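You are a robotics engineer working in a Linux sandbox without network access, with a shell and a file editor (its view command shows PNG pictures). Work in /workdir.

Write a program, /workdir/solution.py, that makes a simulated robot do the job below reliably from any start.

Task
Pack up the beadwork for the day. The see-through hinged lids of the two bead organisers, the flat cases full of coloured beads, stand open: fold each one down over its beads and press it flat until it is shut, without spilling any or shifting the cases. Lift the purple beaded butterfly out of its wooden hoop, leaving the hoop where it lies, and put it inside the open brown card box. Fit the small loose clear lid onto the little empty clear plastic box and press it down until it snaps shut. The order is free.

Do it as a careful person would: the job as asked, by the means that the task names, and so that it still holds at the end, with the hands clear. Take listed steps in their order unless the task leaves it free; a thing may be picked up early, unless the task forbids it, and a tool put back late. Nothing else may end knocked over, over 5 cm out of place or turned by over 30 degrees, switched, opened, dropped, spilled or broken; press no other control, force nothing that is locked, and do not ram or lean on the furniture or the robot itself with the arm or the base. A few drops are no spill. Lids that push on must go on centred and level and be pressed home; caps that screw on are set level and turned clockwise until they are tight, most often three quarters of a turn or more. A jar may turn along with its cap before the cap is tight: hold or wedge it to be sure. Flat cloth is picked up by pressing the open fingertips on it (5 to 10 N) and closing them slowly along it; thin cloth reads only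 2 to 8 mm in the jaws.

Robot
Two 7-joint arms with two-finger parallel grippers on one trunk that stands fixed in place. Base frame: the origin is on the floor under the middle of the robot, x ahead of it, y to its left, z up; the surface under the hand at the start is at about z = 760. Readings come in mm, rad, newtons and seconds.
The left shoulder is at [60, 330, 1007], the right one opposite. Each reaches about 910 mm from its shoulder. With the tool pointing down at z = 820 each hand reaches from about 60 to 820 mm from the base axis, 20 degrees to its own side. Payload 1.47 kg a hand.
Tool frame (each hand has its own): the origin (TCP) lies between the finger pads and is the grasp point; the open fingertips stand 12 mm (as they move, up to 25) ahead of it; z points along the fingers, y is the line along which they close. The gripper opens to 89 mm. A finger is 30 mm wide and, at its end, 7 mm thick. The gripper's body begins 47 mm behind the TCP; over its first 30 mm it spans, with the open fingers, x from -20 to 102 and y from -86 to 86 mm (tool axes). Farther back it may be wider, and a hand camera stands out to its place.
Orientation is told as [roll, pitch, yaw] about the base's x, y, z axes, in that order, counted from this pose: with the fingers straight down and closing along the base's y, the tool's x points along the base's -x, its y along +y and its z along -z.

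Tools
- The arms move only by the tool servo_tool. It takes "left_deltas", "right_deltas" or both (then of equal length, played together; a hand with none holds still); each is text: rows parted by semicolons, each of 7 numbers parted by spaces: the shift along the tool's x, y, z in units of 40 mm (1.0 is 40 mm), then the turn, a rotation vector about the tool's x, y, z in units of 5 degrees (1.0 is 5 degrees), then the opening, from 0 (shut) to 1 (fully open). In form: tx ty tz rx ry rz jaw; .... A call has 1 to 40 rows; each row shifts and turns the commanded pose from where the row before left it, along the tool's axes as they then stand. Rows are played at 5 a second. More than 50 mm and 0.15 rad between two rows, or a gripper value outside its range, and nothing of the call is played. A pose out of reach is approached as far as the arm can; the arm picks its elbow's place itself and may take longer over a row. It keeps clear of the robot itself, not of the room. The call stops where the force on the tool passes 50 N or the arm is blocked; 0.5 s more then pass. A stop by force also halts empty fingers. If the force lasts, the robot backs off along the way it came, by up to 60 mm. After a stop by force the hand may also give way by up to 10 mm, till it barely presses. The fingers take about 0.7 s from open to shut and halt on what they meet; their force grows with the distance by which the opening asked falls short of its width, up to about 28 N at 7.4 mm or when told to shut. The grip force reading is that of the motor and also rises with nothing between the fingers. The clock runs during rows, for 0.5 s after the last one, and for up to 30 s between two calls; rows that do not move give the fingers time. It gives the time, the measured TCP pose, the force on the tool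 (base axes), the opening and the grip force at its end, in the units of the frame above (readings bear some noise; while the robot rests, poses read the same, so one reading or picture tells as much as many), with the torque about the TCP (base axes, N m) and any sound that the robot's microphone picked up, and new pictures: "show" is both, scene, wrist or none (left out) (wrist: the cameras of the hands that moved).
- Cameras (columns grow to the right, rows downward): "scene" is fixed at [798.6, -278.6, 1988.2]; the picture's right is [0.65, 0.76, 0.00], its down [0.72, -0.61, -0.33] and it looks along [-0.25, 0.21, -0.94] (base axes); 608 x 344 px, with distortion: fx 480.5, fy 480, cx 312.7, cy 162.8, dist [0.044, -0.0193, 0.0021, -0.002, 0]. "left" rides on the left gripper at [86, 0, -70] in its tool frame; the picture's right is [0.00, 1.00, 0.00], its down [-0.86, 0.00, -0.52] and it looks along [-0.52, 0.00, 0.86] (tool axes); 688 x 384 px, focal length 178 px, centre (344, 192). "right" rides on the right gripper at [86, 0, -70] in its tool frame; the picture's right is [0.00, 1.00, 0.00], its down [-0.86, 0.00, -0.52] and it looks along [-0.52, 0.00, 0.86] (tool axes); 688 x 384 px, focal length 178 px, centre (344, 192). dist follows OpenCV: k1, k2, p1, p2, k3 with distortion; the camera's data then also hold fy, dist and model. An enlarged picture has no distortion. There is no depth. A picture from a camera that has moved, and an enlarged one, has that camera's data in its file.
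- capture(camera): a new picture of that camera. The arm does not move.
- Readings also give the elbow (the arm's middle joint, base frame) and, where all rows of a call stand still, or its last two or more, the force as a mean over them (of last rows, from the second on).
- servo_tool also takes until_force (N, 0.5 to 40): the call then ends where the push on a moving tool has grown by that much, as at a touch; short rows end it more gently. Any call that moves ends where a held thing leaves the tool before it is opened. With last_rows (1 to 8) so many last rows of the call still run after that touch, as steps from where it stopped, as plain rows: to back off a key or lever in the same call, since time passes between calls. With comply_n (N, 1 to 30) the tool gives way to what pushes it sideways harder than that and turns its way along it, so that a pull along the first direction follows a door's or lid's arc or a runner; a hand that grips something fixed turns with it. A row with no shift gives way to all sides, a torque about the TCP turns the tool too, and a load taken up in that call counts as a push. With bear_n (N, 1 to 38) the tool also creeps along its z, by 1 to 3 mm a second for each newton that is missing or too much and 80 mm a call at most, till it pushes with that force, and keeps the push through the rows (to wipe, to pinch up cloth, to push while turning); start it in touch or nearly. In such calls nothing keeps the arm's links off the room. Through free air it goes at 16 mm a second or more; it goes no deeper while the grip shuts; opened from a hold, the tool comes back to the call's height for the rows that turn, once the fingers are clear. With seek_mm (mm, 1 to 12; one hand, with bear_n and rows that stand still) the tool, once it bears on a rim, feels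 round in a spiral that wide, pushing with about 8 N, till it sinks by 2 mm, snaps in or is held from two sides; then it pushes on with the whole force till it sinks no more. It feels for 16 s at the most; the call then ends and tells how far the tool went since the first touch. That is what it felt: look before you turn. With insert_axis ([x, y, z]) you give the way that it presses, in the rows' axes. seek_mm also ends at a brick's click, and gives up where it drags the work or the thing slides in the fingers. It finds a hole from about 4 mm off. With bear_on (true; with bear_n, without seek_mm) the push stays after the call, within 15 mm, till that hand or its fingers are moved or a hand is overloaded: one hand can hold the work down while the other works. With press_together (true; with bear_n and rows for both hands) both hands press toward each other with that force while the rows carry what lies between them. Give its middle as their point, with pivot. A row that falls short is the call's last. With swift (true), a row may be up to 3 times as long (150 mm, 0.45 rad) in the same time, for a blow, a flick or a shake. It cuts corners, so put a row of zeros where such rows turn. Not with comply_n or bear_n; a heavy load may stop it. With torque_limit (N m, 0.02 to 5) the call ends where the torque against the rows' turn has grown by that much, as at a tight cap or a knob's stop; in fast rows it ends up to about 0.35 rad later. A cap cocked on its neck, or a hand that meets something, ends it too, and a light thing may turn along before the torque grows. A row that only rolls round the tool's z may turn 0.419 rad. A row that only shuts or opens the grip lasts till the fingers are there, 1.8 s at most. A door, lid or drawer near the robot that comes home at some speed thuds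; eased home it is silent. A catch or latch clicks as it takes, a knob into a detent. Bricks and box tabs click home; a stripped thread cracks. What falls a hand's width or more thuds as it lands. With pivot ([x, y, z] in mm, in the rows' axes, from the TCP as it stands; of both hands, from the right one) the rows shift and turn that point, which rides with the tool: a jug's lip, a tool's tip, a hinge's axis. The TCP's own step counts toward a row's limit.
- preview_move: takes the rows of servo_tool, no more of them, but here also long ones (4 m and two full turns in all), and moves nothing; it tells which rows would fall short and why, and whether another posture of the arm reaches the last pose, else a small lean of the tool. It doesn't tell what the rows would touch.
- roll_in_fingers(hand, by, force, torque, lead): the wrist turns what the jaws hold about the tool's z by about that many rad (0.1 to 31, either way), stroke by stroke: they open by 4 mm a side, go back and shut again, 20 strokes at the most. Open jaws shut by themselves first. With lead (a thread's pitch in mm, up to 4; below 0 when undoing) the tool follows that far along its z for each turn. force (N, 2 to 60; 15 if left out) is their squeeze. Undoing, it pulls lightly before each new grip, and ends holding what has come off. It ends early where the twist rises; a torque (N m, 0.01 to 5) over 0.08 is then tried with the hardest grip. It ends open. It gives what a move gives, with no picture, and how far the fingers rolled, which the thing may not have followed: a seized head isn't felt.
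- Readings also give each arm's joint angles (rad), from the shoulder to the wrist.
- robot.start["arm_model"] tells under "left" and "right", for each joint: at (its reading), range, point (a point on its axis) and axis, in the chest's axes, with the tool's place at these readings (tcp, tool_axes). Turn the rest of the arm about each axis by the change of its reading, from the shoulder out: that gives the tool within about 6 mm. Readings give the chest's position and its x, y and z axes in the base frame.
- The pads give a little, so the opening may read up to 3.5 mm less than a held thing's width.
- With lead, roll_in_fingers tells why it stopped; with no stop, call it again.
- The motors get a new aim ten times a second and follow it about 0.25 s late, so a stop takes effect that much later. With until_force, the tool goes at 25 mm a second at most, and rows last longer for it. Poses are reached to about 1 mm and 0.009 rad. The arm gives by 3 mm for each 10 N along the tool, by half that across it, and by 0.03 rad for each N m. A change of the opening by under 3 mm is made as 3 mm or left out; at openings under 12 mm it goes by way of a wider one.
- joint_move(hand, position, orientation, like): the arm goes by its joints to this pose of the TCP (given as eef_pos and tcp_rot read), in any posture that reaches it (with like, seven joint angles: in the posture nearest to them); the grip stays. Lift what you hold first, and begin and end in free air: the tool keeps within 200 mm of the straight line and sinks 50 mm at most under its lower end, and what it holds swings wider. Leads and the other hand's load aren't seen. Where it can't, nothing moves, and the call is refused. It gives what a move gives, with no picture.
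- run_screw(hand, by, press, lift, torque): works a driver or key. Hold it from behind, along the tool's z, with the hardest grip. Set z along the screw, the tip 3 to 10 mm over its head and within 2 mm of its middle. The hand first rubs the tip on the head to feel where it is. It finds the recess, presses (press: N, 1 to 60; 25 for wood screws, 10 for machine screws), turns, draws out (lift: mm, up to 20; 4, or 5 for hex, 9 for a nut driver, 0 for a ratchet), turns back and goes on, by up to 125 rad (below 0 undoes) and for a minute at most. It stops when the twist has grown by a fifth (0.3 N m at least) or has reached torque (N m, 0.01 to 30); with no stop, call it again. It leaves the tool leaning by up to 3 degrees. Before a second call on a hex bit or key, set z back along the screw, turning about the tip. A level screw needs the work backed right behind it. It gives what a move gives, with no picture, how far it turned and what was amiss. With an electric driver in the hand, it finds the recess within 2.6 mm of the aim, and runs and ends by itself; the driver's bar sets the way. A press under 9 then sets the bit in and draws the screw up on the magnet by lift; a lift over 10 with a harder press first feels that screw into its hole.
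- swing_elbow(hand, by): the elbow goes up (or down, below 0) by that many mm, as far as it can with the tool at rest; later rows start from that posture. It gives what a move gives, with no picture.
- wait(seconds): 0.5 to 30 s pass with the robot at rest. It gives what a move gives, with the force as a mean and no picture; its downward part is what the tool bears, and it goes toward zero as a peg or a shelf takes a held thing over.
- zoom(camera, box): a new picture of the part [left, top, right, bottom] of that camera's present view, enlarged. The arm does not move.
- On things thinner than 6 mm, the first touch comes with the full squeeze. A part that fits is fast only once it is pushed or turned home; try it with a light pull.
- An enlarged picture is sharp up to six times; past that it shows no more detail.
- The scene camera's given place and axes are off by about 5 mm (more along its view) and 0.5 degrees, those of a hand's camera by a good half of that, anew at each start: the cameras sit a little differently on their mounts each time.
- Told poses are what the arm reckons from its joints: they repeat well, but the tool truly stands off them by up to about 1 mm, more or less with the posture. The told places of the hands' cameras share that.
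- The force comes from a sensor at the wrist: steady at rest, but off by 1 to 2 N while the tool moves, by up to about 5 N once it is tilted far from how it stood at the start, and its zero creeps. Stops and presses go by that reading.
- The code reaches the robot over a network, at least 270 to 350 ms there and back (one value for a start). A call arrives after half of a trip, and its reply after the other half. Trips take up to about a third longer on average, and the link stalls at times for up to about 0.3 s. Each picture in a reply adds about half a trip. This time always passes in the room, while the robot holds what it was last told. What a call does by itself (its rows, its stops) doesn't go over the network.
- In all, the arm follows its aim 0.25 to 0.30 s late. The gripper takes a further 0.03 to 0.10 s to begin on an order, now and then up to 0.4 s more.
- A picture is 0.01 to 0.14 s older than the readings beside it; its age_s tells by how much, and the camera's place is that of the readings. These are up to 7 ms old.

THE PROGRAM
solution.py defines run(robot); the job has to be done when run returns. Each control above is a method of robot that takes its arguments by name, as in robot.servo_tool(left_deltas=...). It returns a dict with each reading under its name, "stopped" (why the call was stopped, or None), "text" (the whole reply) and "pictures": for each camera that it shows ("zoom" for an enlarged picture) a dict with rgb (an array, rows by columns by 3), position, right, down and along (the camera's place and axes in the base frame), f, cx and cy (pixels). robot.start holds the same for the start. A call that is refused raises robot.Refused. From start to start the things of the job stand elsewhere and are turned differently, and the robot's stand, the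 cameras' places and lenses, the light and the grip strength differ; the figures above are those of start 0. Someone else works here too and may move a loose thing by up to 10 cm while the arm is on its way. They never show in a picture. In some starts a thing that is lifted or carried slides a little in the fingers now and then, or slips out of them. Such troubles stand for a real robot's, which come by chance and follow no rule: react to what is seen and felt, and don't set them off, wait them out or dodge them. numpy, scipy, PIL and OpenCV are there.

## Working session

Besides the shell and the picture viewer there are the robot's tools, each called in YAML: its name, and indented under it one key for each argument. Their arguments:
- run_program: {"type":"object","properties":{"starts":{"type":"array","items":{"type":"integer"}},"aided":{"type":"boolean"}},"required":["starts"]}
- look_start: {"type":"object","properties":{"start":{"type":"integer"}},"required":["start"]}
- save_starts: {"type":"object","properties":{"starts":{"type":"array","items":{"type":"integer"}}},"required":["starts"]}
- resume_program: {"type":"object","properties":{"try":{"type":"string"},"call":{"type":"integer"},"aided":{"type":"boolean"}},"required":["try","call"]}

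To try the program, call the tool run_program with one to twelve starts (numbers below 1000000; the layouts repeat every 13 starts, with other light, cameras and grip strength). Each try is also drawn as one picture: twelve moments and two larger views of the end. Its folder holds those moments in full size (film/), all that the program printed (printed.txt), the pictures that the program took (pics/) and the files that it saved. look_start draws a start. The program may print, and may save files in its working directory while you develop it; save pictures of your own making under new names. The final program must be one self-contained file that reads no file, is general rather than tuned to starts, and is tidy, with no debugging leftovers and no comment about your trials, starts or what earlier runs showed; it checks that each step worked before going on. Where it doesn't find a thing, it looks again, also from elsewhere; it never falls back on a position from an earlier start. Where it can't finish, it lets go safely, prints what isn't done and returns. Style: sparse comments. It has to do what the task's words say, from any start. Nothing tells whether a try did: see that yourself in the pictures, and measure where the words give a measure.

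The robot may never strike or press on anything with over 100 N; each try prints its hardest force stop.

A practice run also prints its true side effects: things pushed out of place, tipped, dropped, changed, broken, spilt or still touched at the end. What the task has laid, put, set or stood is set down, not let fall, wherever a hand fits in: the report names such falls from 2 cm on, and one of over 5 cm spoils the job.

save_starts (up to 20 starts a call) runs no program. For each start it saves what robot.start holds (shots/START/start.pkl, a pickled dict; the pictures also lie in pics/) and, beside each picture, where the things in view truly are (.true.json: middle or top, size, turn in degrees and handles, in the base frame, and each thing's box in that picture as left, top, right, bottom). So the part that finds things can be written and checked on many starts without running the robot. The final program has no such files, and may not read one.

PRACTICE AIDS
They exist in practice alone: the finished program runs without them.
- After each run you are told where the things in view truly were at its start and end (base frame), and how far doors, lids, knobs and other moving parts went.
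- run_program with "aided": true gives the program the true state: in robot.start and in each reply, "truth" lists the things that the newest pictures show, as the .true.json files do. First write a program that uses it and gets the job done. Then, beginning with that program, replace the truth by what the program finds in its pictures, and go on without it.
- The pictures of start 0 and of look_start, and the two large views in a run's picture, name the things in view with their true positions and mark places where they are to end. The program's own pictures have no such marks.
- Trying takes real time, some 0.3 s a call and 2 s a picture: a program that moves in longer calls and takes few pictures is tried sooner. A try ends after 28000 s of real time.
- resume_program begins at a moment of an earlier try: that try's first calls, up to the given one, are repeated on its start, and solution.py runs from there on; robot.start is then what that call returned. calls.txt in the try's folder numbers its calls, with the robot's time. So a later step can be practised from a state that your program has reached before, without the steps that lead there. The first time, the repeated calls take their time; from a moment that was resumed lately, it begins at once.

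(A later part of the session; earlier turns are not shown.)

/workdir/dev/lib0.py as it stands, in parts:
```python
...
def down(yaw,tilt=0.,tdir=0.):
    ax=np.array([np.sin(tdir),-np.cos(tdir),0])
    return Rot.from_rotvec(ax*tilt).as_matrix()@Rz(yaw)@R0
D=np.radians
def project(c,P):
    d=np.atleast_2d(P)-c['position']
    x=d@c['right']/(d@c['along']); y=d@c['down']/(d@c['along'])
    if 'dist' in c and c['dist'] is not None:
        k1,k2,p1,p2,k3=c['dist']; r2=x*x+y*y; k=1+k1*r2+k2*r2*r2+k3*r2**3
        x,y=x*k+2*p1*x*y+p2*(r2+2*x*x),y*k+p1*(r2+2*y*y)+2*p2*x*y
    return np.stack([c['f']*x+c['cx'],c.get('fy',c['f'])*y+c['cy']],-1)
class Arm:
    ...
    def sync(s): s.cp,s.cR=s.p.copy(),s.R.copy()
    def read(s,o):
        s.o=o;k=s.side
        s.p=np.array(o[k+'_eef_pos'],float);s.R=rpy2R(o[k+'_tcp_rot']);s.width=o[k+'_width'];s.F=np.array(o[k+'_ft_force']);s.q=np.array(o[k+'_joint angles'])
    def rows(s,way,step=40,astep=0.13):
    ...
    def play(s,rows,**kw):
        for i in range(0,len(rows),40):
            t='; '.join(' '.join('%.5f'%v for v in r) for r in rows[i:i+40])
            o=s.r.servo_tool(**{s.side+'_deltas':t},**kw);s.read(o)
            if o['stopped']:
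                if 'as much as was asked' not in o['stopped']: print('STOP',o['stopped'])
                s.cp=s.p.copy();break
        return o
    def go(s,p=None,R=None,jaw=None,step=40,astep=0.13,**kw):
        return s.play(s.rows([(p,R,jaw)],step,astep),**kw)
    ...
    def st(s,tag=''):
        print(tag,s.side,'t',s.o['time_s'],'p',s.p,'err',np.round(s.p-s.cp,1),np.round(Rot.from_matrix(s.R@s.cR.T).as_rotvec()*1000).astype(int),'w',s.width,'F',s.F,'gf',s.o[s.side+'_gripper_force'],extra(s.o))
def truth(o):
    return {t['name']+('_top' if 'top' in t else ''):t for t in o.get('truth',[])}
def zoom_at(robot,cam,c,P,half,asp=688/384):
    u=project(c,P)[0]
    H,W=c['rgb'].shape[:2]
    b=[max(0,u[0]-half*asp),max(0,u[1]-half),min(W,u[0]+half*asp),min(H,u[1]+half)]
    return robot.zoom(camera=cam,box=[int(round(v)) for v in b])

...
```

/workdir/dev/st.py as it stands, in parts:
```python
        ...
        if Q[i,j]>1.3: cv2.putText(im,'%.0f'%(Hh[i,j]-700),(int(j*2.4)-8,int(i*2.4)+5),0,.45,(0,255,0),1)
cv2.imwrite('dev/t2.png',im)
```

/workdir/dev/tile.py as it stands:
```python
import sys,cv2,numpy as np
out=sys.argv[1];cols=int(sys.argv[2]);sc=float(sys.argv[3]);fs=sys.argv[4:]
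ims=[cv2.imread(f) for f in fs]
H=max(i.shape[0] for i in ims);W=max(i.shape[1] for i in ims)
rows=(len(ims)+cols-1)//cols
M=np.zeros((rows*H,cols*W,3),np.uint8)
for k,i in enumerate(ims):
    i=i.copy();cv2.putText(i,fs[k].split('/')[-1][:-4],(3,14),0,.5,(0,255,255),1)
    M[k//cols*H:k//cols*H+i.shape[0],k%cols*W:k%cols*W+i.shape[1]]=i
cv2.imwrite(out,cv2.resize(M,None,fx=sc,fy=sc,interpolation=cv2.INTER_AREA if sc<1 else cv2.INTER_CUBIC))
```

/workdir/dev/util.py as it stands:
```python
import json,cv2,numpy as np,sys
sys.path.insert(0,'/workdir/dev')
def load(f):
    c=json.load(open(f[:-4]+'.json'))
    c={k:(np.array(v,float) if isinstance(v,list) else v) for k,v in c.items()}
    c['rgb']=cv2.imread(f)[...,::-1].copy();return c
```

resume_program:
  try: "005_start2"
  call: 32
  aided: true

```text
start 2: the program ran to its end; ended at 91 s after 12 calls; force stops 0; side effects: none; picture: runs/006_start2/film.png
truly, at the start (base frame, mm): cut bead organiser lid middle [659.0, -63.0, 831.0], turned to 91.0 degrees (shut 0.0, open 180.0); seed bead organiser lid middle [626.0, 239.0, 846.0], turned to 91.0 degrees (shut 0.0, open 180.0); beaded felt butterfly middle [778.0, 65.0, 777.0], turned -90.0 degrees; brown gift box top [377.0, 292.0, 761.0], turned -80.0 degrees; small findings box middle [336.0, -181.0, 769.0], turned -19.0 degrees; small findings box lid middle [430.0, -110.0, 763.0], turned -90.0 degrees; brown gift box middle [377.0, 292.0, 777.0], turned -80.0 degrees; tailor's chalk middle [562.0, -244.0, 763.0], turned -55.0 degrees; seed bead organiser middle [679.0, 190.0, 775.0], turned 47.0 degrees; black felt sheet middle [674.0, 102.0, 764.0], turned -90.0 degrees; cut bead organiser middle [698.0, -22.0, 775.0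], turned 137.0 degrees
truly, at the end (base frame, mm): cut bead organiser lid middle [700.0, -22.0, 786.0], turned to -0.0 degrees (shut 0.0, open 180.0); seed bead organiser lid middle [684.0, 188.0, 786.0], turned to -0.0 degrees (shut 0.0, open 180.0); beaded felt butterfly middle [781.0, 57.0, 774.0], turned -90.0 degrees; brown gift box top [377.0, 292.0, 761.0], turned -80.0 degrees; small findings box middle [336.0, -181.0, 769.0], turned -19.0 degrees; brown gift box middle [377.0, 292.0, 777.0], turned -80.0 degrees; seed bead organiser middle [685.0, 188.0, 775.0], turned 49.0 degrees; black felt sheet middle [675.0, 102.0, 764.0], turned -90.0 degrees; grid mat middle [708.0, 100.0, 761.0], turned -90.0 degrees; tailor's chalk middle [562.0, -244.0, 763.0], turned -55.0 degrees; small findings box lid middle [430.0, -110.0, 763.0], turned -90.0 degrees; purple felt offcut middle [769.0, 175.0, 765.0], turned -89.0 degrees; cut bead organiser middle [702.0, -21.0, 775.0], turned 137.0 degrees; embroidery hoop inner ring middle [774.0, 78.0, 769.0], turned -93.0 degrees; embroidery hoop outer ring middle [780.0, 78.0, 769.0], turned -93.0 degrees; blue floss bobbin middle [809.0, 168.0, 767.0], turned -30.0 degrees
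truly, parts that move: cut bead organiser lid turns from 0 (shut) to 180 (open) degrees: 91 at the start, -0 to 91 on the way, -0 at the end; seed bead organiser lid turns from 0 (shut) to 180 (open) degrees: 91 at the start, -0 to 91 on the way, -0 at the end; embroidery hoop thumbscrew turns from 0 (shut) to 1440 (open) degrees: -0 at the start, -0 to -0 on the way, 0 at the end
 left t 68.7 p [ 448.7  250.5 1047.9] err [0. 0. 0.] [0 0 0] w 0.0 F [ 0.4 -0.2 -0.2] gf 18.0 []
 left t 73.3 p [781.9  65.7 823.4] err [-1.3 -0.5 -2.2] [ 7  4 -4] w 28.9 F [0.6 0.1 0. ] gf 0.1 []
 left t 77.5 p [782.   66.1 807.1] err [0. 0. 0.] [ 7  4 -4] w 28.9 F [1.  0.  0.4] gf 0.1 []
[783.24263842  66.17171619 805.58244765] [('beaded felt butter', [781.0, 65.0, 776.0], -90.0, 0, [121.0, 126.0, 25.0]), ('embroidery hoop ou', [780.0, 81.0, 769.0], -93.0, 0, [135.0, 148.0, 10.0])]
STOP stopped in row 1 (left hand): the held thing left the tool; the commanded pose is now the measured one
 left t 79.1 p [781.9  66.5 806.2] err [0. 0. 0.] [ 7  5 -4] w 0.0 F [ 0.5  0.1 -0.2] gf 20.2 []
[('beaded felt butter', [780.0, 61.0, 773.0], -91.0, 7, [121.0, 126.0, 25.0]), ('embroidery hoop ou', [780.0, 78.0, 769.0], -93.0, 0, [135.0, 148.0, 10.0])]
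 left t 81.6 p [781.8  66.1 821.3] err [-0.1 -0.4  0.1] [ 6  3 -5] w 0.0 F [ 0.6  0.  -0.2] gf 19.8 []
[('beaded felt butter', [781.0, 57.0, 774.0], -90.0, 7, [121.0, 126.0, 25.0]), ('embroidery hoop ou', [780.0, 78.0, 769.0], -93.0, 0, [135.0, 148.0, 10.0])]
 left t 83.8 p [782.1  65.7 901.5] err [ 0.3 -0.4  0.2] [ 6  3 -5] w 0.0 F [ 0.5  0.2 -0.3] gf 19.2 []
[('beaded felt butter', [781.0, 57.0, 774.0], -90.0, 7, [121.0, 126.0, 25.0]), ('embroidery hoop ou', [780.0, 78.0, 769.0], -93.0, 0, [135.0, 148.0, 10.0])]
 left t 87.0 p [500.6 200.  951.6] err [0.6 0.  1.6] [ 4 -1 -2] w 0.0 F [ 0.8 -0.2 -0.3] gf 19.5 []
[('beaded felt butter', [781.0, 57.0, 774.0], -90.0, 7, [121.0, 126.0, 25.0]), ('embroidery hoop ou', [780.0, 78.0, 769.0], -93.0, 0, [135.0, 148.0, 10.0])]
 left t 90.5 p [500.9 200.3 952. ] err [0.9 0.3 2. ] [ 3  4 -5] w 0.0 F [0.6 0.1 0. ] gf 20.0 []
[('beaded felt butter', [781.0, 57.0, 774.0], -90.0, 7, [121.0, 126.0, 25.0]), ('embroidery hoop ou', [780.0, 78.0, 769.0], -93.0, 0, [135.0, 148.0, 10.0])]
```

```bash
cd /workdir; python3 dev/tile.py dev/t.png 2 1 $(ls runs/006_start2/pics/*.png | grep -v 000_ | grep -e zoom -e left| tail -n 10 | head -4); ls runs/006_start2/pics/*.png
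```

```text
runs/006_start2/pics/046_left.png
runs/006_start2/pics/047_zoom.png
runs/006_start2/pics/050_left.png
runs/006_start2/pics/051_zoom.png
runs/006_start2/pics/052_left.png
runs/006_start2/pics/053_left.png
runs/006_start2/pics/053_scene.png
runs/006_start2/pics/054_zoom.png
runs/006_start2/pics/055_left.png
runs/006_start2/pics/055_scene.png
runs/006_start2/pics/056_left.png
runs/006_start2/pics/056_scene.png
runs/006_start2/pics/057_zoom.png
```

View /workdir/dev/t.png

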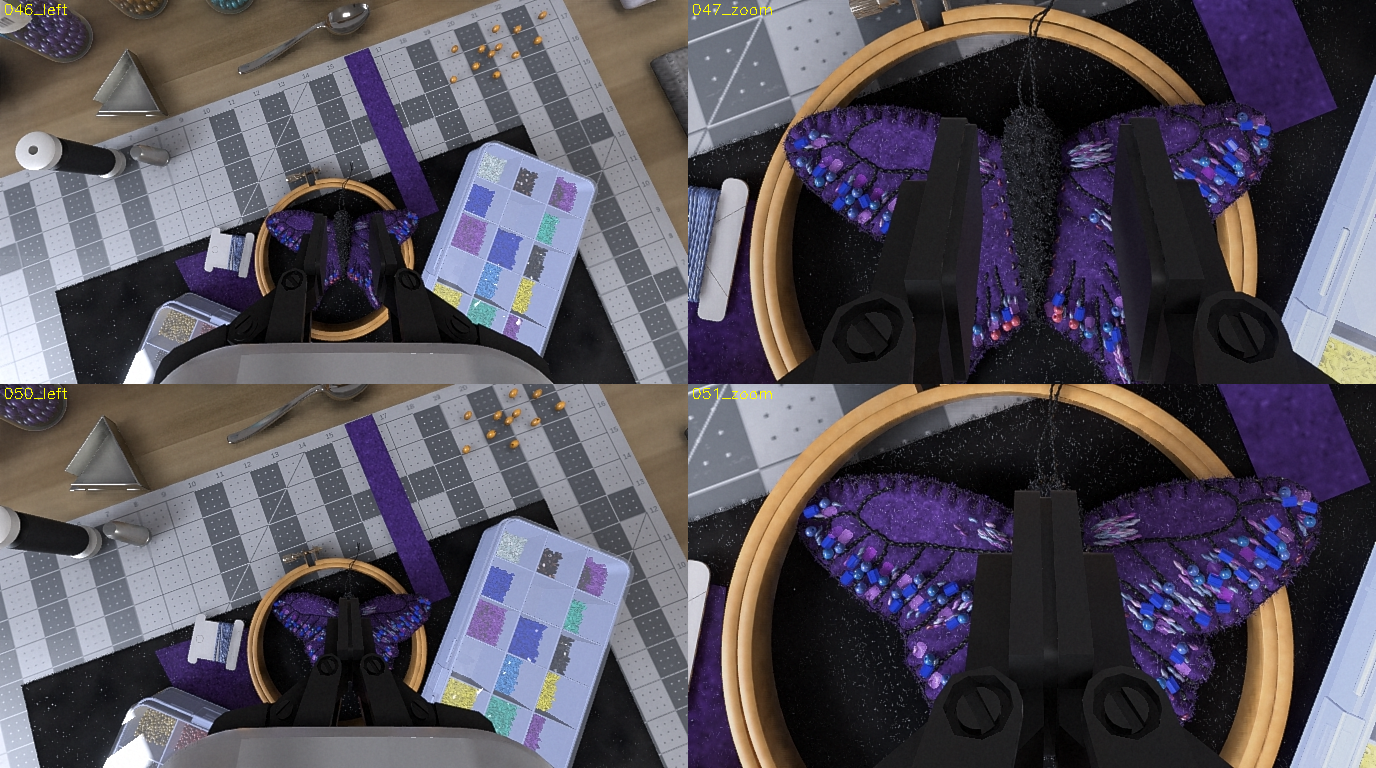

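```bash
cd /workdir; cat > dev/e5.py <<'E'
def bf(o):
    T=truth(o);return [(k[:18],t['centre'],t.get('yaw'),t.get('tilt')) for k,t in T.items() if 'butterfly' in k or 'outer ring' in k]
def run(robot):
    L=Arm(robot,'left')
    a=D(-20);ex=np.array([np.cos(a),np.sin(a),0]);ey=np.array([-np.sin(a),np.cos(a),0]);C=np.array([788.2,66.2,0.])
    R=down(np.pi+a,D(TILT),a)
    corner=C+U*ex+V*ey+ZZ*Z
    tip=np.interp(J*89,[0,22,40,52.7,66.6,88.7],[25,25.3,24.2,22.6,19.5,12.2])
    p=corner-R@np.array([-15,0,tip])
    L.go([700,100,1000],R,J)
    o=L.go(p+25*Z,R);L.sync();L.st()
    o=L.go(p+15*Z,R,show='wrist');L.st()
    zoom_at(robot,'left',o['pictures']['left'],corner,60)
    o=L.go(p-8*Z,R,step=1.5,until_force=1.5);L.st();print('corner',L.p+R@np.array([-15,0,tip]),bf(o))
    if UP: L.go(L.p+UP*Z)
    o=L.play([[0]*6+[j] for j in np.linspace(J,J2,6)]+[[0]*6+[J2]]*2,show='wrist');L.jaw=J2;L.st();print(bf(o))
    zoom_at(robot,'left',o['pictures']['left'],corner,60)
    o=L.go(L.p+15*Z,step=3,show='wrist');L.st();print(bf(o))
    o=L.go(L.p+80*Z,step=15,show='both');L.st();print(bf(o))
    zoom_at(robot,'scene',o['pictures']['scene'],L.p,40)
    o=L.go([500,200,950],down(np.pi+a,D(25),a));L.st();print(bf(o))
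    o=L.go([500,200,950],down(np.pi+a-1.5,D(25),a-1.5),show='both');L.st();print(bf(o))
    zoom_at(robot,'scene',o['pictures']['scene'],L.p,40)
E
(cat dev/lib0.py; echo "TILT=35;U=2;V=1.5;ZZ=776.5;J=0.3;J2=0.08;UP=0"; cat dev/e5.py) > solution.py
```

```text
(no output)
```

resume_program:
  try: "005_start2"
  call: 32
  aided: true

```text
start 2: the program ran to its end; ended at 94 s after 13 calls; force stops 0; side effects: butterfly is still touched; picture: runs/007_start2/film.png
truly, at the start (base frame, mm): cut bead organiser lid middle [659.0, -63.0, 831.0], turned to 91.0 degrees (shut 0.0, open 180.0); seed bead organiser lid middle [626.0, 239.0, 846.0], turned to 91.0 degrees (shut 0.0, open 180.0); beaded felt butterfly middle [778.0, 65.0, 777.0], turned -90.0 degrees; brown gift box top [377.0, 292.0, 761.0], turned -80.0 degrees; small findings box middle [336.0, -181.0, 769.0], turned -19.0 degrees; small findings box lid middle [430.0, -110.0, 763.0], turned -90.0 degrees; brown gift box middle [377.0, 292.0, 777.0], turned -80.0 degrees; tailor's chalk middle [562.0, -244.0, 763.0], turned -55.0 degrees; seed bead organiser middle [679.0, 190.0, 775.0], turned 47.0 degrees; black felt sheet middle [674.0, 102.0, 764.0], turned -90.0 degrees; cut bead organiser middle [698.0, -22.0, 775.0], turned 137.0 degrees
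truly, at the end (base frame, mm): cut bead organiser lid middle [700.0, -22.0, 786.0], turned to -0.0 degrees (shut 0.0, open 180.0); seed bead organiser lid middle [684.0, 188.0, 786.0], turned to -0.0 degrees (shut 0.0, open 180.0); beaded felt butterfly middle [498.0, 212.0, 920.0], turned -176.0 degrees; brown gift box top [377.0, 292.0, 761.0], turned -80.0 degrees; small findings box middle [336.0, -181.0, 769.0], turned -19.0 degrees; brown gift box middle [377.0, 292.0, 777.0], turned -80.0 degrees; seed bead organiser middle [685.0, 188.0, 775.0], turned 49.0 degrees; black felt sheet middle [675.0, 102.0, 764.0], turned -90.0 degrees; grid mat middle [708.0, 100.0, 761.0], turned -90.0 degrees; tailor's chalk middle [562.0, -244.0, 763.0], turned -55.0 degrees; small findings box lid middle [430.0, -110.0, 763.0], turned -90.0 degrees; purple felt offcut middle [769.0, 175.0, 765.0], turned -89.0 degrees; cut bead organiser middle [702.0, -21.0, 775.0], turned 137.0 degrees; embroidery hoop inner ring middle [774.0, 81.0, 769.0], turned -93.0 degrees; embroidery hoop outer ring middle [780.0, 81.0, 769.0], turned -93.0 degrees; blue floss bobbin middle [809.0, 168.0, 767.0], turned -30.0 degrees
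truly, parts that move: cut bead organiser lid turns from 0 (shut) to 180 (open) degrees: 91 at the start, -0 to 91 on the way, -0 at the end; seed bead organiser lid turns from 0 (shut) to 180 (open) degrees: 91 at the start, -0 to 91 on the way, -0 at the end; embroidery hoop thumbscrew turns from 0 (shut) to 1440 (open) degrees: 0 at the start, 0 to 0 on the way, 0 at the end
 left t 73.3 p [787.2  67.5 828.9] err [0. 0. 0.] [0 0 0] w 26.9 F [ 0.5  0.2 -0.4] gf 0.1 []
 left t 74.3 p [788.6  67.9 820.7] err [-0.1  0.3  0.1] [-3  1  4] w 26.9 F [ 0.5  0.1 -0.2] gf 0.1 []
 left t 78.1 p [788.8  68.  807.5] err [0. 0. 0.] [-3  1  4] w 26.9 F [0.9 0.1 0.5] gf 0.1 []
corner [790.73525869  67.29562344 778.4070854 ] [('beaded felt butter', [781.0, 65.0, 777.0], -90.0, 2), ('embroidery hoop ou', [780.0, 81.0, 769.0], -93.0, 0)]
 left t 81.1 p [788.7  67.7 807.8] err [-0.1 -0.3  0.3] [-3  1  4] w 11.6 F [0.7 0.1 0.1] gf 13.2 []
[('beaded felt butter', [781.0, 65.0, 777.0], -90.0, 0), ('embroidery hoop ou', [780.0, 81.0, 769.0], -93.0, 0)]
 left t 83.8 p [789.   67.2 823.7] err [ 0.3 -0.5  0.9] [-3  1  4] w 9.5 F [ 0.4  0.2 -0.1] gf 6.8 []
[('beaded felt butter', [781.0, 65.0, 792.0], -89.0, 2), ('embroidery hoop ou', [780.0, 81.0, 769.0], -93.0, 0)]
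 left t 86.0 p [788.8  67.  904.5] err [-0.2 -0.2  0.8] [-3  1  4] w 9.5 F [ 0.6  0.  -0.2] gf 6.5 []
[('beaded felt butter', [781.0, 64.0, 873.0], -89.0, 3), ('embroidery hoop ou', [780.0, 81.0, 769.0], -93.0, 0)]
 left t 89.5 p [499.4 199.2 949.5] err [-0.6 -0.8 -0.5] [-1 -2  5] w 9.5 F [ 1.1 -0.1  0. ] gf 6.9 []
[('beaded felt butter', [486.0, 198.0, 919.0], -90.0, 11), ('embroidery hoop ou', [780.0, 81.0, 769.0], -93.0, 0)]
 left t 92.7 p [499.8 199.6 949.8] err [-0.2 -0.4 -0.2] [-5 -5  0] w 9.5 F [ 0.8 -0.1  0.2] gf 6.5 []
[('beaded felt butter', [499.0, 212.0, 920.0], -176.0, 11), ('embroidery hoop ou', [780.0, 81.0, 769.0], -93.0, 0)]
```

```bash
cd /workdir; (cat dev/lib0.py; echo "TILT=35;U=-38;V=0.5;ZZ=764;J=0.88;J2=0.6;UP=2.5"; cat dev/e5.py) > solution.py
```

```text
(no output)
```

resume_program:
  try: "005_start2"
  call: 32
  aided: true

```text
start 2: the program ran to its end; ended at 95 s after 14 calls; force stops 0; side effects: none; picture: runs/008_start2/film.png
truly, at the start (base frame, mm): cut bead organiser lid middle [659.0, -63.0, 831.0], turned to 91.0 degrees (shut 0.0, open 180.0); seed bead organiser lid middle [626.0, 239.0, 846.0], turned to 91.0 degrees (shut 0.0, open 180.0); beaded felt butterfly middle [778.0, 65.0, 777.0], turned -90.0 degrees; brown gift box top [377.0, 292.0, 761.0], turned -80.0 degrees; small findings box middle [336.0, -181.0, 769.0], turned -19.0 degrees; small findings box lid middle [430.0, -110.0, 763.0], turned -90.0 degrees; brown gift box middle [377.0, 292.0, 777.0], turned -80.0 degrees; tailor's chalk middle [562.0, -244.0, 763.0], turned -55.0 degrees; seed bead organiser middle [679.0, 190.0, 775.0], turned 47.0 degrees; black felt sheet middle [674.0, 102.0, 764.0], turned -90.0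 degrees; cut bead organiser middle [698.0, -22.0, 775.0], turned 137.0 degrees
truly, at the end (base frame, mm): cut bead organiser lid middle [700.0, -22.0, 786.0], turned to -0.0 degrees (shut 0.0, open 180.0); seed bead organiser lid middle [684.0, 188.0, 786.0], turned to -0.0 degrees (shut 0.0, open 180.0); beaded felt butterfly middle [788.0, 61.0, 777.0], turned -89.0 degrees; brown gift box top [377.0, 292.0, 761.0], turned -80.0 degrees; small findings box middle [336.0, -181.0, 769.0], turned -19.0 degrees; brown gift box middle [377.0, 292.0, 777.0], turned -80.0 degrees; seed bead organiser middle [685.0, 188.0, 775.0], turned 49.0 degrees; black felt sheet middle [675.0, 102.0, 764.0], turned -90.0 degrees; grid mat middle [708.0, 100.0, 761.0], turned -90.0 degrees; tailor's chalk middle [562.0, -244.0, 763.0], turned -55.0 degrees; small findings box lid middle [430.0, -110.0, 763.0], turned -90.0 degrees; purple felt offcut middle [769.0, 175.0, 765.0], turned -89.0 degrees; cut bead organiser middle [702.0, -21.0, 775.0], turned 137.0 degrees; embroidery hoop inner ring middle [774.0, 79.0, 769.0], turned -92.0 degrees; embroidery hoop outer ring middle [780.0, 79.0, 769.0], turned -93.0 degrees; blue floss bobbin middle [808.0, 168.0, 767.0], turned -30.0 degrees
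truly, parts that move: cut bead organiser lid turns from 0 (shut) to 180 (open) degrees: 91 at the start, -0 to 91 on the way, -0 at the end; seed bead organiser lid turns from 0 (shut) to 180 (open) degrees: 91 at the start, -0 to 91 on the way, -0 at the end; embroidery hoop thumbscrew turns from 0 (shut) to 1440 (open) degrees: 0 at the start, 0 to 0 on the way, 0 at the end
 left t 73.8 p [755.9  79.7 811.4] err [0. 0. 0.] [0 0 0] w 77.9 F [ 0.7 -0.1  0.3] gf 0.1 []
 left t 75.7 p [754.5  77.9 798. ] err [-1.3 -0.6 -2.4] [1 1 4] w 77.9 F [ 0.5  0.2 -0.2] gf 0.1 []
 left t 79.3 p [754.8  78.  786. ] err [0. 0. 0.] [1 1 4] w 77.9 F [0.6 0.3 0.3] gf 0.1 []
corner [751.67736983  79.13654444 764.59408191] [('beaded felt butter', [780.0, 64.0, 777.0], -90.0, 0), ('embroidery hoop ou', [780.0, 80.0, 770.0], -93.0, 0)]
 left t 82.8 p [754.1  77.7 789. ] err [-0.7 -0.3  0.5] [1 2 3] w 70.0 F [0.2 0.6 1.2] gf 21.4 []
[('beaded felt butter', [780.0, 64.0, 777.0], -90.0, 1), ('embroidery hoop ou', [779.0, 80.0, 769.0], -93.0, 0)]
STOP stopped in row 5 (left hand): the held thing left the tool; the commanded pose is now the measured one
 left t 85.0 p [753.9  77.2 800.8] err [0. 0. 0.] [2 3 4] w 51.3 F [ 0.6  0.2 -0.8] gf 0.0 []
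[('beaded felt butter', [788.0, 61.0, 777.0], -89.0, 0), ('embroidery hoop ou', [780.0, 79.0, 769.0], -93.0, 0)]
 left t 87.2 p [754.   77.7 880.3] err [ 0.1  0.5 -0.5] [2 4 4] w 54.1 F [ 0.4  0.2 -0.1] gf 0.1 []
[('beaded felt butter', [788.0, 61.0, 777.0], -89.0, 0), ('embroidery hoop ou', [780.0, 79.0, 769.0], -93.0, 0)]
 left t 90.6 p [499.4 198.9 951.2] err [-0.6 -1.1  1.2] [-2  2  4] w 54.1 F [ 1.   0.4 -0.1] gf 0.1 []
[('beaded felt butter', [788.0, 61.0, 777.0], -89.0, 0), ('embroidery hoop ou', [780.0, 79.0, 769.0], -93.0, 0)]
 left t 93.8 p [500.1 199.5 950.8] err [ 0.1 -0.5  0.8] [ 2  3 -1] w 54.1 F [ 0.9  0.  -0.1] gf 0.0 []
[('beaded felt butter', [788.0, 61.0, 777.0], -89.0, 0), ('embroidery hoop ou', [780.0, 79.0, 769.0], -93.0, 0)]
```

```bash
cd /workdir; cat > dev/e6.py <<'E'
def bf(o):
    t=truth(o)['beaded felt butterfly'];return t['centre'],t['yaw'],t['tilt']
def run(robot):
    L=Arm(robot,'left')
    a=D(-20)
    L.go([700,100,1000],down(np.pi+a,D(35),a),0.3)
    o=L.go([770,70,860],show='wrist')
    for TILT,U,V,F,J2 in EXP:
        c,yaw,tl=bf(o);a=D(yaw+70);J=0.3
        ex=np.array([np.cos(a),np.sin(a),0]);ey=np.array([-np.sin(a),np.cos(a),0]);C=np.array([c[0],c[1],0])+6.4*ex+4.4*ey
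        R=down(np.pi+a,D(TILT),a)
        corner=C+U*ex+V*ey+(778+U*.17)*Z
        p=corner-R@np.array([-15,0,25])
        o=L.go(p+25*Z,R,J);L.cp=L.p.copy()
        o=L.go(p+8*Z,R)
        o=L.go(p-8*Z,R,step=1.5,until_force=1.5);pz=L.p.copy()
        cz=(L.p+R@np.array([-15,0,25]))
        if F: L.go(L.cp-F*Z)
        f0=L.F[2]
        out=[]
        o=L.play([[0]*6+[j] for j in np.linspace(J,J2,5)]+[[0]*6+[J2]]*2);L.jaw=J2;out.append((L.width,o['left_gripper_force'],bf(o)[2],L.F[2]))
        o=L.go(pz+15*Z,step=3);out.append((L.width,o['left_gripper_force'],bf(o)[2]))
        o=L.go(pz+60*Z,step=20);out.append((L.width,o['left_gripper_force'],bf(o)[2]))
        o=robot.wait(seconds=10);L.read(o);out.append((L.width,o['left_gripper_force'],bf(o)[2]))
        print((TILT,U,V,F,J2),'start',c,yaw,tl,'corner u,v,z %.1f %.1f %.1f'%((cz-C)@ex,(cz-C)@ey,cz[2]),'f0',f0,out,bf(o)[0])
        L.go(pz+10*Z,step=20);L.go(pz+0.5*Z,step=3)
        L.go(None,None,0.3);o=L.go(pz+40*Z)
E
(cat dev/lib0.py; echo "EXP=[(35,10,0.5,0,0.08),(35,6,0.5,1.5,0.08),(35,14,0.5,0,0.08),(35,-5,0.5,0,0.08),(25,6,0.5,0,0.08),(45,8,0.5,0,0.08),(35,10,0.5,0,0.0),(35,10,0.5,1.5,0.0),(35,-5,0.5,0,0.0)]"; cat dev/e6.py) > solution.py
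```

```text
(no output)
```

resume_program:
  try: "005_start2"
  call: 32
  aided: true

```text
start 2: the program ran to its end; ended at 339 s after 103 calls; force stops 0; side effects: none; picture: runs/009_start2/film.png
truly, at the start (base frame, mm): cut bead organiser lid middle [659.0, -63.0, 831.0], turned to 91.0 degrees (shut 0.0, open 180.0); seed bead organiser lid middle [626.0, 239.0, 846.0], turned to 91.0 degrees (shut 0.0, open 180.0); beaded felt butterfly middle [778.0, 65.0, 777.0], turned -90.0 degrees; brown gift box top [377.0, 292.0, 761.0], turned -80.0 degrees; small findings box middle [336.0, -181.0, 769.0], turned -19.0 degrees; small findings box lid middle [430.0, -110.0, 763.0], turned -90.0 degrees; brown gift box middle [377.0, 292.0, 777.0], turned -80.0 degrees; tailor's chalk middle [562.0, -244.0, 763.0], turned -55.0 degrees; seed bead organiser middle [679.0, 190.0, 775.0], turned 47.0 degrees; black felt sheet middle [674.0, 102.0, 764.0], turned -90.0 degrees; cut bead organiser middle [698.0, -22.0, 775.0], turned 137.0 degrees
truly, at the end (base frame, mm): cut bead organiser lid middle [700.0, -22.0, 786.0], turned to -0.0 degrees (shut 0.0, open 180.0); seed bead organiser lid middle [683.0, 191.0, 786.0], turned to -0.0 degrees (shut 0.0, open 180.0); beaded felt butterfly middle [800.0, 79.0, 774.0], turned -81.0 degrees; small findings box middle [336.0, -181.0, 769.0], turned -19.0 degrees; embroidery hoop inner ring middle [788.0, 100.0, 771.0], turned -83.0 degrees; embroidery hoop outer ring middle [794.0, 100.0, 769.0], turned -88.0 degrees; embroidery hoop thumbscrew middle [864.0, 113.0, 769.0], turned to 0.0 degrees (shut 0.0, open 1440.0); grid mat middle [708.0, 100.0, 761.0], turned -90.0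 degrees; purple felt strip middle [862.0, -7.0, 764.0], its own corners [[777.0, 5.0, 765.0], [777.0, -21.0, 765.0], [947.0, -18.0, 764.0], [947.0, 8.0, 764.0]], 100% lying open; blue floss bobbin middle [820.0, 189.0, 767.0], turned -23.0 degrees; purple felt offcut middle [780.0, 192.0, 765.0], turned -88.0 degrees; black felt sheet middle [675.0, 103.0, 764.0], turned -90.0 degrees; cut bead organiser middle [702.0, -21.0, 775.0], turned 137.0 degrees; seed bead organiser middle [684.0, 190.0, 775.0], turned 49.0 degrees; thimble middle [914.0, 205.0, 773.0], turned -90.0 degrees; teaspoon middle [975.0, 40.0, 767.0], turned -87.0 degrees
truly, parts that move: cut bead organiser lid turns from 0 (shut) to 180 (open) degrees: 91 at the start, -0 to 91 on the way, -0 at the end; seed bead organiser lid turns from 0 (shut) to 180 (open) degrees: 91 at the start, -0 to 91 on the way, -0 at the end; embroidery hoop thumbscrew turns from 0 (shut) to 1440 (open) degrees: 0 at the start, 0 to 0 on the way, 0 at the end
(35, 10, 0.5, 0, 0.08) start [781.0, 65.0, 777.0] -90.0 0 corner u,v,z 10.1 0.2 779.1 f0 0.2 [(10.9, 11.5, 3, np.float64(0.0)), (9.5, 8.8, 3), (9.5, 8.9, 4), (9.5, 8.3, 3)] [780.0, 65.0, 835.0]
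STOP stopped in row 7 (left hand): the held thing left the tool; the commanded pose is now the measured one
(35, 6, 0.5, 1.5, 0.08) start [778.0, 58.0, 775.0] -91.0 3 corner u,v,z 5.5 0.8 778.6 f0 2.7 [(7.5, 0.1, 7, np.float64(0.5)), (7.5, 0.1, 7), (7.5, 0.1, 7), (7.5, 0.1, 7)] [781.0, 60.0, 774.0]
(35, 14, 0.5, 0, 0.08) start [781.0, 60.0, 774.0] -91.0 7 corner u,v,z 13.4 0.4 777.2 f0 0.8 [(7.5, 0.0, 8, np.float64(0.4)), (7.5, 0.1, 7), (7.5, 0.1, 7), (7.5, 0.1, 7)] [782.0, 60.0, 774.0]
(35, -5, 0.5, 0, 0.08) start [782.0, 60.0, 774.0] -90.0 8 corner u,v,z -6.2 1.3 776.1 f0 0.6 [(6.5, 0.7, 8, np.float64(0.7)), (6.5, 0.0, 8), (6.5, 0.1, 8), (6.5, 0.1, 8)] [785.0, 61.0, 774.0]
(25, 6, 0.5, 0, 0.08) start [785.0, 62.0, 774.0] -89.0 8 corner u,v,z 5.7 1.0 776.5 f0 0.8 [(6.8, 0.4, 8, np.float64(0.7)), (6.8, 0.0, 8), (6.8, 0.2, 8), (6.8, 0.1, 8)] [788.0, 63.0, 774.0]
STOP stopped in row 7 (left hand): the held thing left the tool; the commanded pose is now the measured one
(45, 8, 0.5, 0, 0.08) start [788.0, 63.0, 774.0] -87.0 8 corner u,v,z 7.8 1.3 776.8 f0 0.4 [(6.8, 0.0, 8, np.float64(-0.3)), (7.1, 0.0, 8), (7.1, 0.0, 8), (7.1, 0.1, 8)] [791.0, 66.0, 774.0]
(35, 10, 0.5, 0, 0.0) start [791.0, 66.0, 774.0] -85.0 8 corner u,v,z 10.9 0.6 777.2 f0 0.4 [(0.0, 18.1, 8, np.float64(0.1)), (0.0, 18.5, 8), (0.0, 18.6, 8), (0.0, 18.0, 8)] [793.0, 70.0, 774.0]
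STOP stopped in row 5 (left hand): the held thing left the tool; the commanded pose is now the measured one
(35, 10, 0.5, 1.5, 0.0) start [793.0, 70.0, 774.0] -83.0 8 corner u,v,z 10.0 1.4 777.2 f0 1.4 [(4.4, 4.2, 8, np.float64(1.7)), (0.0, 19.1, 8), (0.0, 19.4, 8), (0.0, 19.7, 8)] [796.0, 74.0, 774.0]
(35, -5, 0.5, 0, 0.0) start [796.0, 74.0, 774.0] -82.0 8 corner u,v,z -4.9 0.4 776.5 f0 0.3 [(0.0, 19.3, 8, np.float64(-0.3)), (0.0, 19.7, 8), (0.0, 20.1, 8), (0.0, 19.4, 8)] [800.0, 79.0, 774.0]
```

```bash
cd /workdir; cat runs/009*/printed.txt | sed 's/np.float64//g'
```

```text
(35, 10, 0.5, 0, 0.08) start [781.0, 65.0, 777.0] -90.0 0 corner u,v,z 10.1 0.2 779.1 f0 0.2 [(10.9, 11.5, 3, (0.0)), (9.5, 8.8, 3), (9.5, 8.9, 4), (9.5, 8.3, 3)] [780.0, 65.0, 835.0]
STOP stopped in row 7 (left hand): the held thing left the tool; the commanded pose is now the measured one
(35, 6, 0.5, 1.5, 0.08) start [778.0, 58.0, 775.0] -91.0 3 corner u,v,z 5.5 0.8 778.6 f0 2.7 [(7.5, 0.1, 7, (0.5)), (7.5, 0.1, 7), (7.5, 0.1, 7), (7.5, 0.1, 7)] [781.0, 60.0, 774.0]
(35, 14, 0.5, 0, 0.08) start [781.0, 60.0, 774.0] -91.0 7 corner u,v,z 13.4 0.4 777.2 f0 0.8 [(7.5, 0.0, 8, (0.4)), (7.5, 0.1, 7), (7.5, 0.1, 7), (7.5, 0.1, 7)] [782.0, 60.0, 774.0]
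(35, -5, 0.5, 0, 0.08) start [782.0, 60.0, 774.0] -90.0 8 corner u,v,z -6.2 1.3 776.1 f0 0.6 [(6.5, 0.7, 8, (0.7)), (6.5, 0.0, 8), (6.5, 0.1, 8), (6.5, 0.1, 8)] [785.0, 61.0, 774.0]
(25, 6, 0.5, 0, 0.08) start [785.0, 62.0, 774.0] -89.0 8 corner u,v,z 5.7 1.0 776.5 f0 0.8 [(6.8, 0.4, 8, (0.7)), (6.8, 0.0, 8), (6.8, 0.2, 8), (6.8, 0.1, 8)] [788.0, 63.0, 774.0]
STOP stopped in row 7 (left hand): the held thing left the tool; the commanded pose is now the measured one
(45, 8, 0.5, 0, 0.08) start [788.0, 63.0, 774.0] -87.0 8 corner u,v,z 7.8 1.3 776.8 f0 0.4 [(6.8, 0.0, 8, (-0.3)), (7.1, 0.0, 8), (7.1, 0.0, 8), (7.1, 0.1, 8)] [791.0, 66.0, 774.0]
(35, 10, 0.5, 0, 0.0) start [791.0, 66.0, 774.0] -85.0 8 corner u,v,z 10.9 0.6 777.2 f0 0.4 [(0.0, 18.1, 8, (0.1)), (0.0, 18.5, 8), (0.0, 18.6, 8), (0.0, 18.0, 8)] [793.0, 70.0, 774.0]
STOP stopped in row 5 (left hand): the held thing left the tool; the commanded pose is now the measured one
(35, 10, 0.5, 1.5, 0.0) start [793.0, 70.0, 774.0] -83.0 8 corner u,v,z 10.0 1.4 777.2 f0 1.4 [(4.4, 4.2, 8, (1.7)), (0.0, 19.1, 8), (0.0, 19.4, 8), (0.0, 19.7, 8)] [796.0, 74.0, 774.0]
(35, -5, 0.5, 0, 0.0) start [796.0, 74.0, 774.0] -82.0 8 corner u,v,z -4.9 0.4 776.5 f0 0.3 [(0.0, 19.3, 8, (-0.3)), (0.0, 19.7, 8), (0.0, 20.1, 8), (0.0, 19.4, 8)] [800.0, 79.0, 774.0]
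```

```bash
cd /workdir; cat > dev/outl.py <<'E'
from util import *
from lib0 import *
c=load('runs/003_start2/pics/060_zoom.png')
res=1/6
a=D(-20);ex=np.array([np.cos(a),np.sin(a),0]);ey=np.array([-np.sin(a),np.cos(a),0]);C=np.array([782,65,0.])
xs=np.arange(70,-90,-res);ys=np.arange(85,-80,-res)
U,V=np.meshgrid(xs,ys,indexing='ij')
B=C+U[...,None]*ex+V[...,None]*ey+(777+0.17*U)[...,None]*Z
u=project(c,B.reshape(-1,3)).reshape(U.shape+(2,)).astype(np.float32)-0.5
w=cv2.remap(c['rgb'],u[...,0],u[...,1],cv2.INTER_CUBIC)[...,::-1].copy()
w=(255*(w/255.)**0.7).astype(np.uint8)
for k in range(-90,90,10):
    y=int((70-k)/res);x=int((85-k)/res)
    cv2.line(w,(0,y),(2000,y),(0,160,0),1);cv2.line(w,(x,0),(x,2000),(0,160,0),1)
    cv2.putText(w,str(k),(2,y-2),0,.45,(0,255,255),1);cv2.putText(w,str(k),(x+2,12),0,.45,(0,255,255),1)
cv2.imwrite('dev/t2.png',w)
E
python3 dev/outl.py
```

```text
(no output)
```

View /workdir/dev/t2.png

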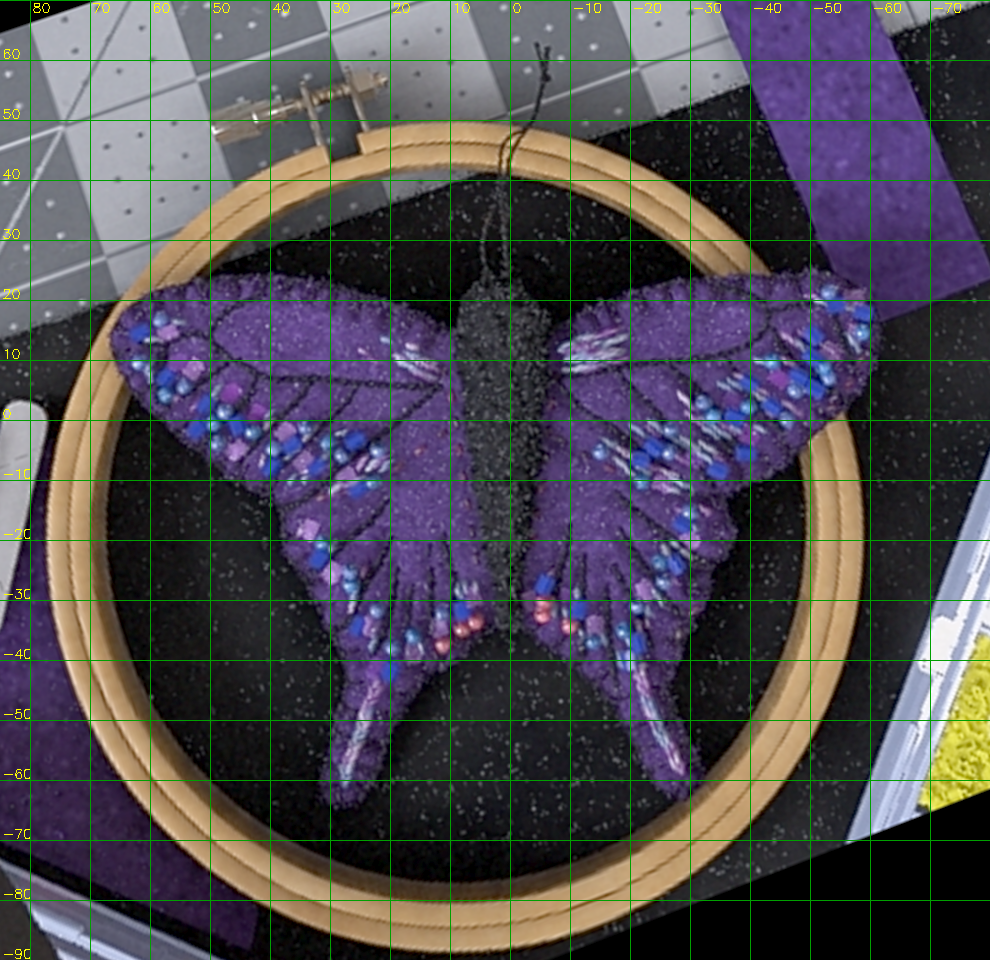

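```bash
cd /workdir; cat > dev/e7.py <<'E'
def bf(o):
    t=truth(o)['beaded felt butterfly'];return t['centre'],t['yaw'],t['tilt']
def run(robot):
    A=Arm(robot,'right')
    a=D(-20);ex=np.array([np.cos(a),np.sin(a),0]);ey=np.array([-np.sin(a),np.cos(a),0]);C=np.array([788.2,66.2,0.])+ey
    R=Rot.from_rotvec(-ey*D(PITCH)).as_matrix()@down(np.pi+a+np.pi/2,D(TH),a+np.pi/2)
    J=0.9;tip=15.5
    mid=C-8*ex+V*ey
    q=R@np.array([-15,0,tip])
    low=min((R@np.array([-15,s*(J*44.5+7),tip]))[2] for s in(1,-1))
    p=mid-q*[1,1,0]+(764-low)*Z
    A.go([600,-100,950],R,J)
    o=A.go(p+45*Z,R,show='wrist');A.st();A.cp=A.p.copy()
    zoom_at(robot,'right',o['pictures']['right'],mid+777*Z,70)
    o=A.go(p-5*Z,R,step=2,until_force=1.5);A.st();print('low z',A.p[2]+low,bf(o))
    pz=A.p.copy()
    o=A.play(A.rows([(pz+Z*u,R,j) for u,j in[(2,.9),(4,.8),(5.5,.72),(6,.66),(6,.6),(6,.5),(6,.5)]]),show='wrist');A.st();print(bf(o))
    zoom_at(robot,'right',o['pictures']['right'],mid+777*Z,70)
    o=A.go(A.cp+15*Z,step=3);A.st();print(bf(o))
    o=A.go(A.cp+60*Z,step=15,show='both');A.st();print(bf(o))
    zoom_at(robot,'scene',o['pictures']['scene'],A.p,40)
    o=A.go([500,0,900],down(np.pi+a,D(25),a));A.st();print(bf(o))
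E
(cat dev/lib0.py; echo "PITCH=5;TH=30;V=-4"; cat dev/e7.py) > solution.py
```

```text
(no output)
```

resume_program:
  try: "005_start2"
  call: 32
  aided: true

```text
start 2: the program ran to its end; ended at 92 s after 10 calls; force stops 0; side effects: none; picture: runs/010_start2/film.png
truly, at the start (base frame, mm): cut bead organiser lid middle [659.0, -63.0, 831.0], turned to 91.0 degrees (shut 0.0, open 180.0); seed bead organiser lid middle [626.0, 239.0, 846.0], turned to 91.0 degrees (shut 0.0, open 180.0); beaded felt butterfly middle [778.0, 65.0, 777.0], turned -90.0 degrees; brown gift box top [377.0, 292.0, 761.0], turned -80.0 degrees; small findings box middle [336.0, -181.0, 769.0], turned -19.0 degrees; small findings box lid middle [430.0, -110.0, 763.0], turned -90.0 degrees; brown gift box middle [377.0, 292.0, 777.0], turned -80.0 degrees; tailor's chalk middle [562.0, -244.0, 763.0], turned -55.0 degrees; seed bead organiser middle [679.0, 190.0, 775.0], turned 47.0 degrees; black felt sheet middle [674.0, 102.0, 764.0], turned -90.0 degrees; cut bead organiser middle [698.0, -22.0, 775.0], turned 137.0 degrees
truly, at the end (base frame, mm): cut bead organiser lid middle [700.0, -22.0, 786.0], turned to -0.0 degrees (shut 0.0, open 180.0); seed bead organiser lid middle [684.0, 188.0, 786.0], turned to -0.0 degrees (shut 0.0, open 180.0); beaded felt butterfly middle [781.0, 65.0, 777.0], turned -90.0 degrees; brown gift box top [377.0, 292.0, 761.0], turned -80.0 degrees; small findings box middle [336.0, -181.0, 769.0], turned -19.0 degrees; small findings box lid middle [430.0, -110.0, 763.0], turned -90.0 degrees; cut bead organiser middle [702.0, -21.0, 775.0], turned 137.0 degrees; black felt sheet middle [675.0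, 102.0, 764.0], turned -90.0 degrees; grid mat middle [708.0, 100.0, 761.0], turned -90.0 degrees; tailor's chalk middle [562.0, -244.0, 763.0], turned -55.0 degrees; brown gift box middle [377.0, 292.0, 777.0], turned -80.0 degrees; seed bead organiser middle [685.0, 188.0, 775.0], turned 49.0 degrees; embroidery hoop inner ring middle [774.0, 81.0, 769.0], turned -93.0 degrees; embroidery hoop outer ring middle [780.0, 81.0, 769.0], turned -93.0 degrees; purple felt offcut middle [769.0, 175.0, 765.0], turned -89.0 degrees; blue floss bobbin middle [808.0, 168.0, 767.0], turned -30.0 degrees
truly, parts that move: cut bead organiser lid turns from 0 (shut) to 180 (open) degrees: 91 at the start, -0 to 91 on the way, -0 at the end; seed bead organiser lid turns from 0 (shut) to 180 (open) degrees: 91 at the start, -0 to 91 on the way, -0 at the end; embroidery hoop thumbscrew turns from 0 (shut) to 1440 (open) degrees: 0 at the start, 0 to 0 on the way, 0 at the end
 right t 74.0 p [777.4  69.3 835.9] err [-2.3 -2.4  2. ] [ 0 -2 -1] w 79.9 F [ 0.   0.6 -0.6] gf 0.1 ['right hand out of reach, approached as far as the arm can: row 7 (row 7: the arm is stretched; short by 4.0 mm and 0.0 rad)']
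 right t 79.9 p [776.8  68.9 796.2] err [-2.9 -2.8 12.3] [ 1 -4 -2] w 79.9 F [ 0.2  0.4 -0.4] gf 0.1 ['right hand out of reach, approached as far as the arm can: row 22 (row 22: the arm is stretched; short by 3.0 mm and 0.0 rad)']
low z 771.2555483752609 ([781.0, 65.0, 777.0], -90.0, 0)
 right t 83.6 p [774.2  66.5 813.2] err [-2.6 -2.4 11. ] [ 2 -3 -1] w 43.9 F [-0.2  0.3 -0.4] gf 0.1 []
([781.0, 65.0, 777.0], -90.0, 0)
 right t 86.1 p [774.   66.3 828.5] err [-2.8 -2.6 11.3] [ 2 -3 -1] w 43.9 F [-0.1 -0.2 -0.4] gf 0.1 []
([781.0, 65.0, 777.0], -90.0, 0)
 right t 88.0 p [773.8  66.1 888.2] err [-3.  -2.8 11. ] [ 2 -3 -1] w 43.9 F [-0.1 -0.2 -0.4] gf 0.0 []
([781.0, 65.0, 777.0], -90.0, 0)
 right t 92.2 p [496.5  -2.7 909.6] err [-3.5 -2.7  9.6] [  1 -12  -1] w 43.9 F [ 0.  -0.1 -0.4] gf 0.1 []
([781.0, 65.0, 777.0], -90.0, 0)
```

```bash
cd /workdir; (cat dev/lib0.py; echo "TILT=35;U=4;V=2;ZZ=776.5;J=0.25;J2=0.0;UP=0"; cat dev/e5.py) > solution.py; python3 dev/tile.py dev/t.png 3 0.8 $(ls runs/010_start2/pics/*zoom.png)
```

```text
(no output)
```

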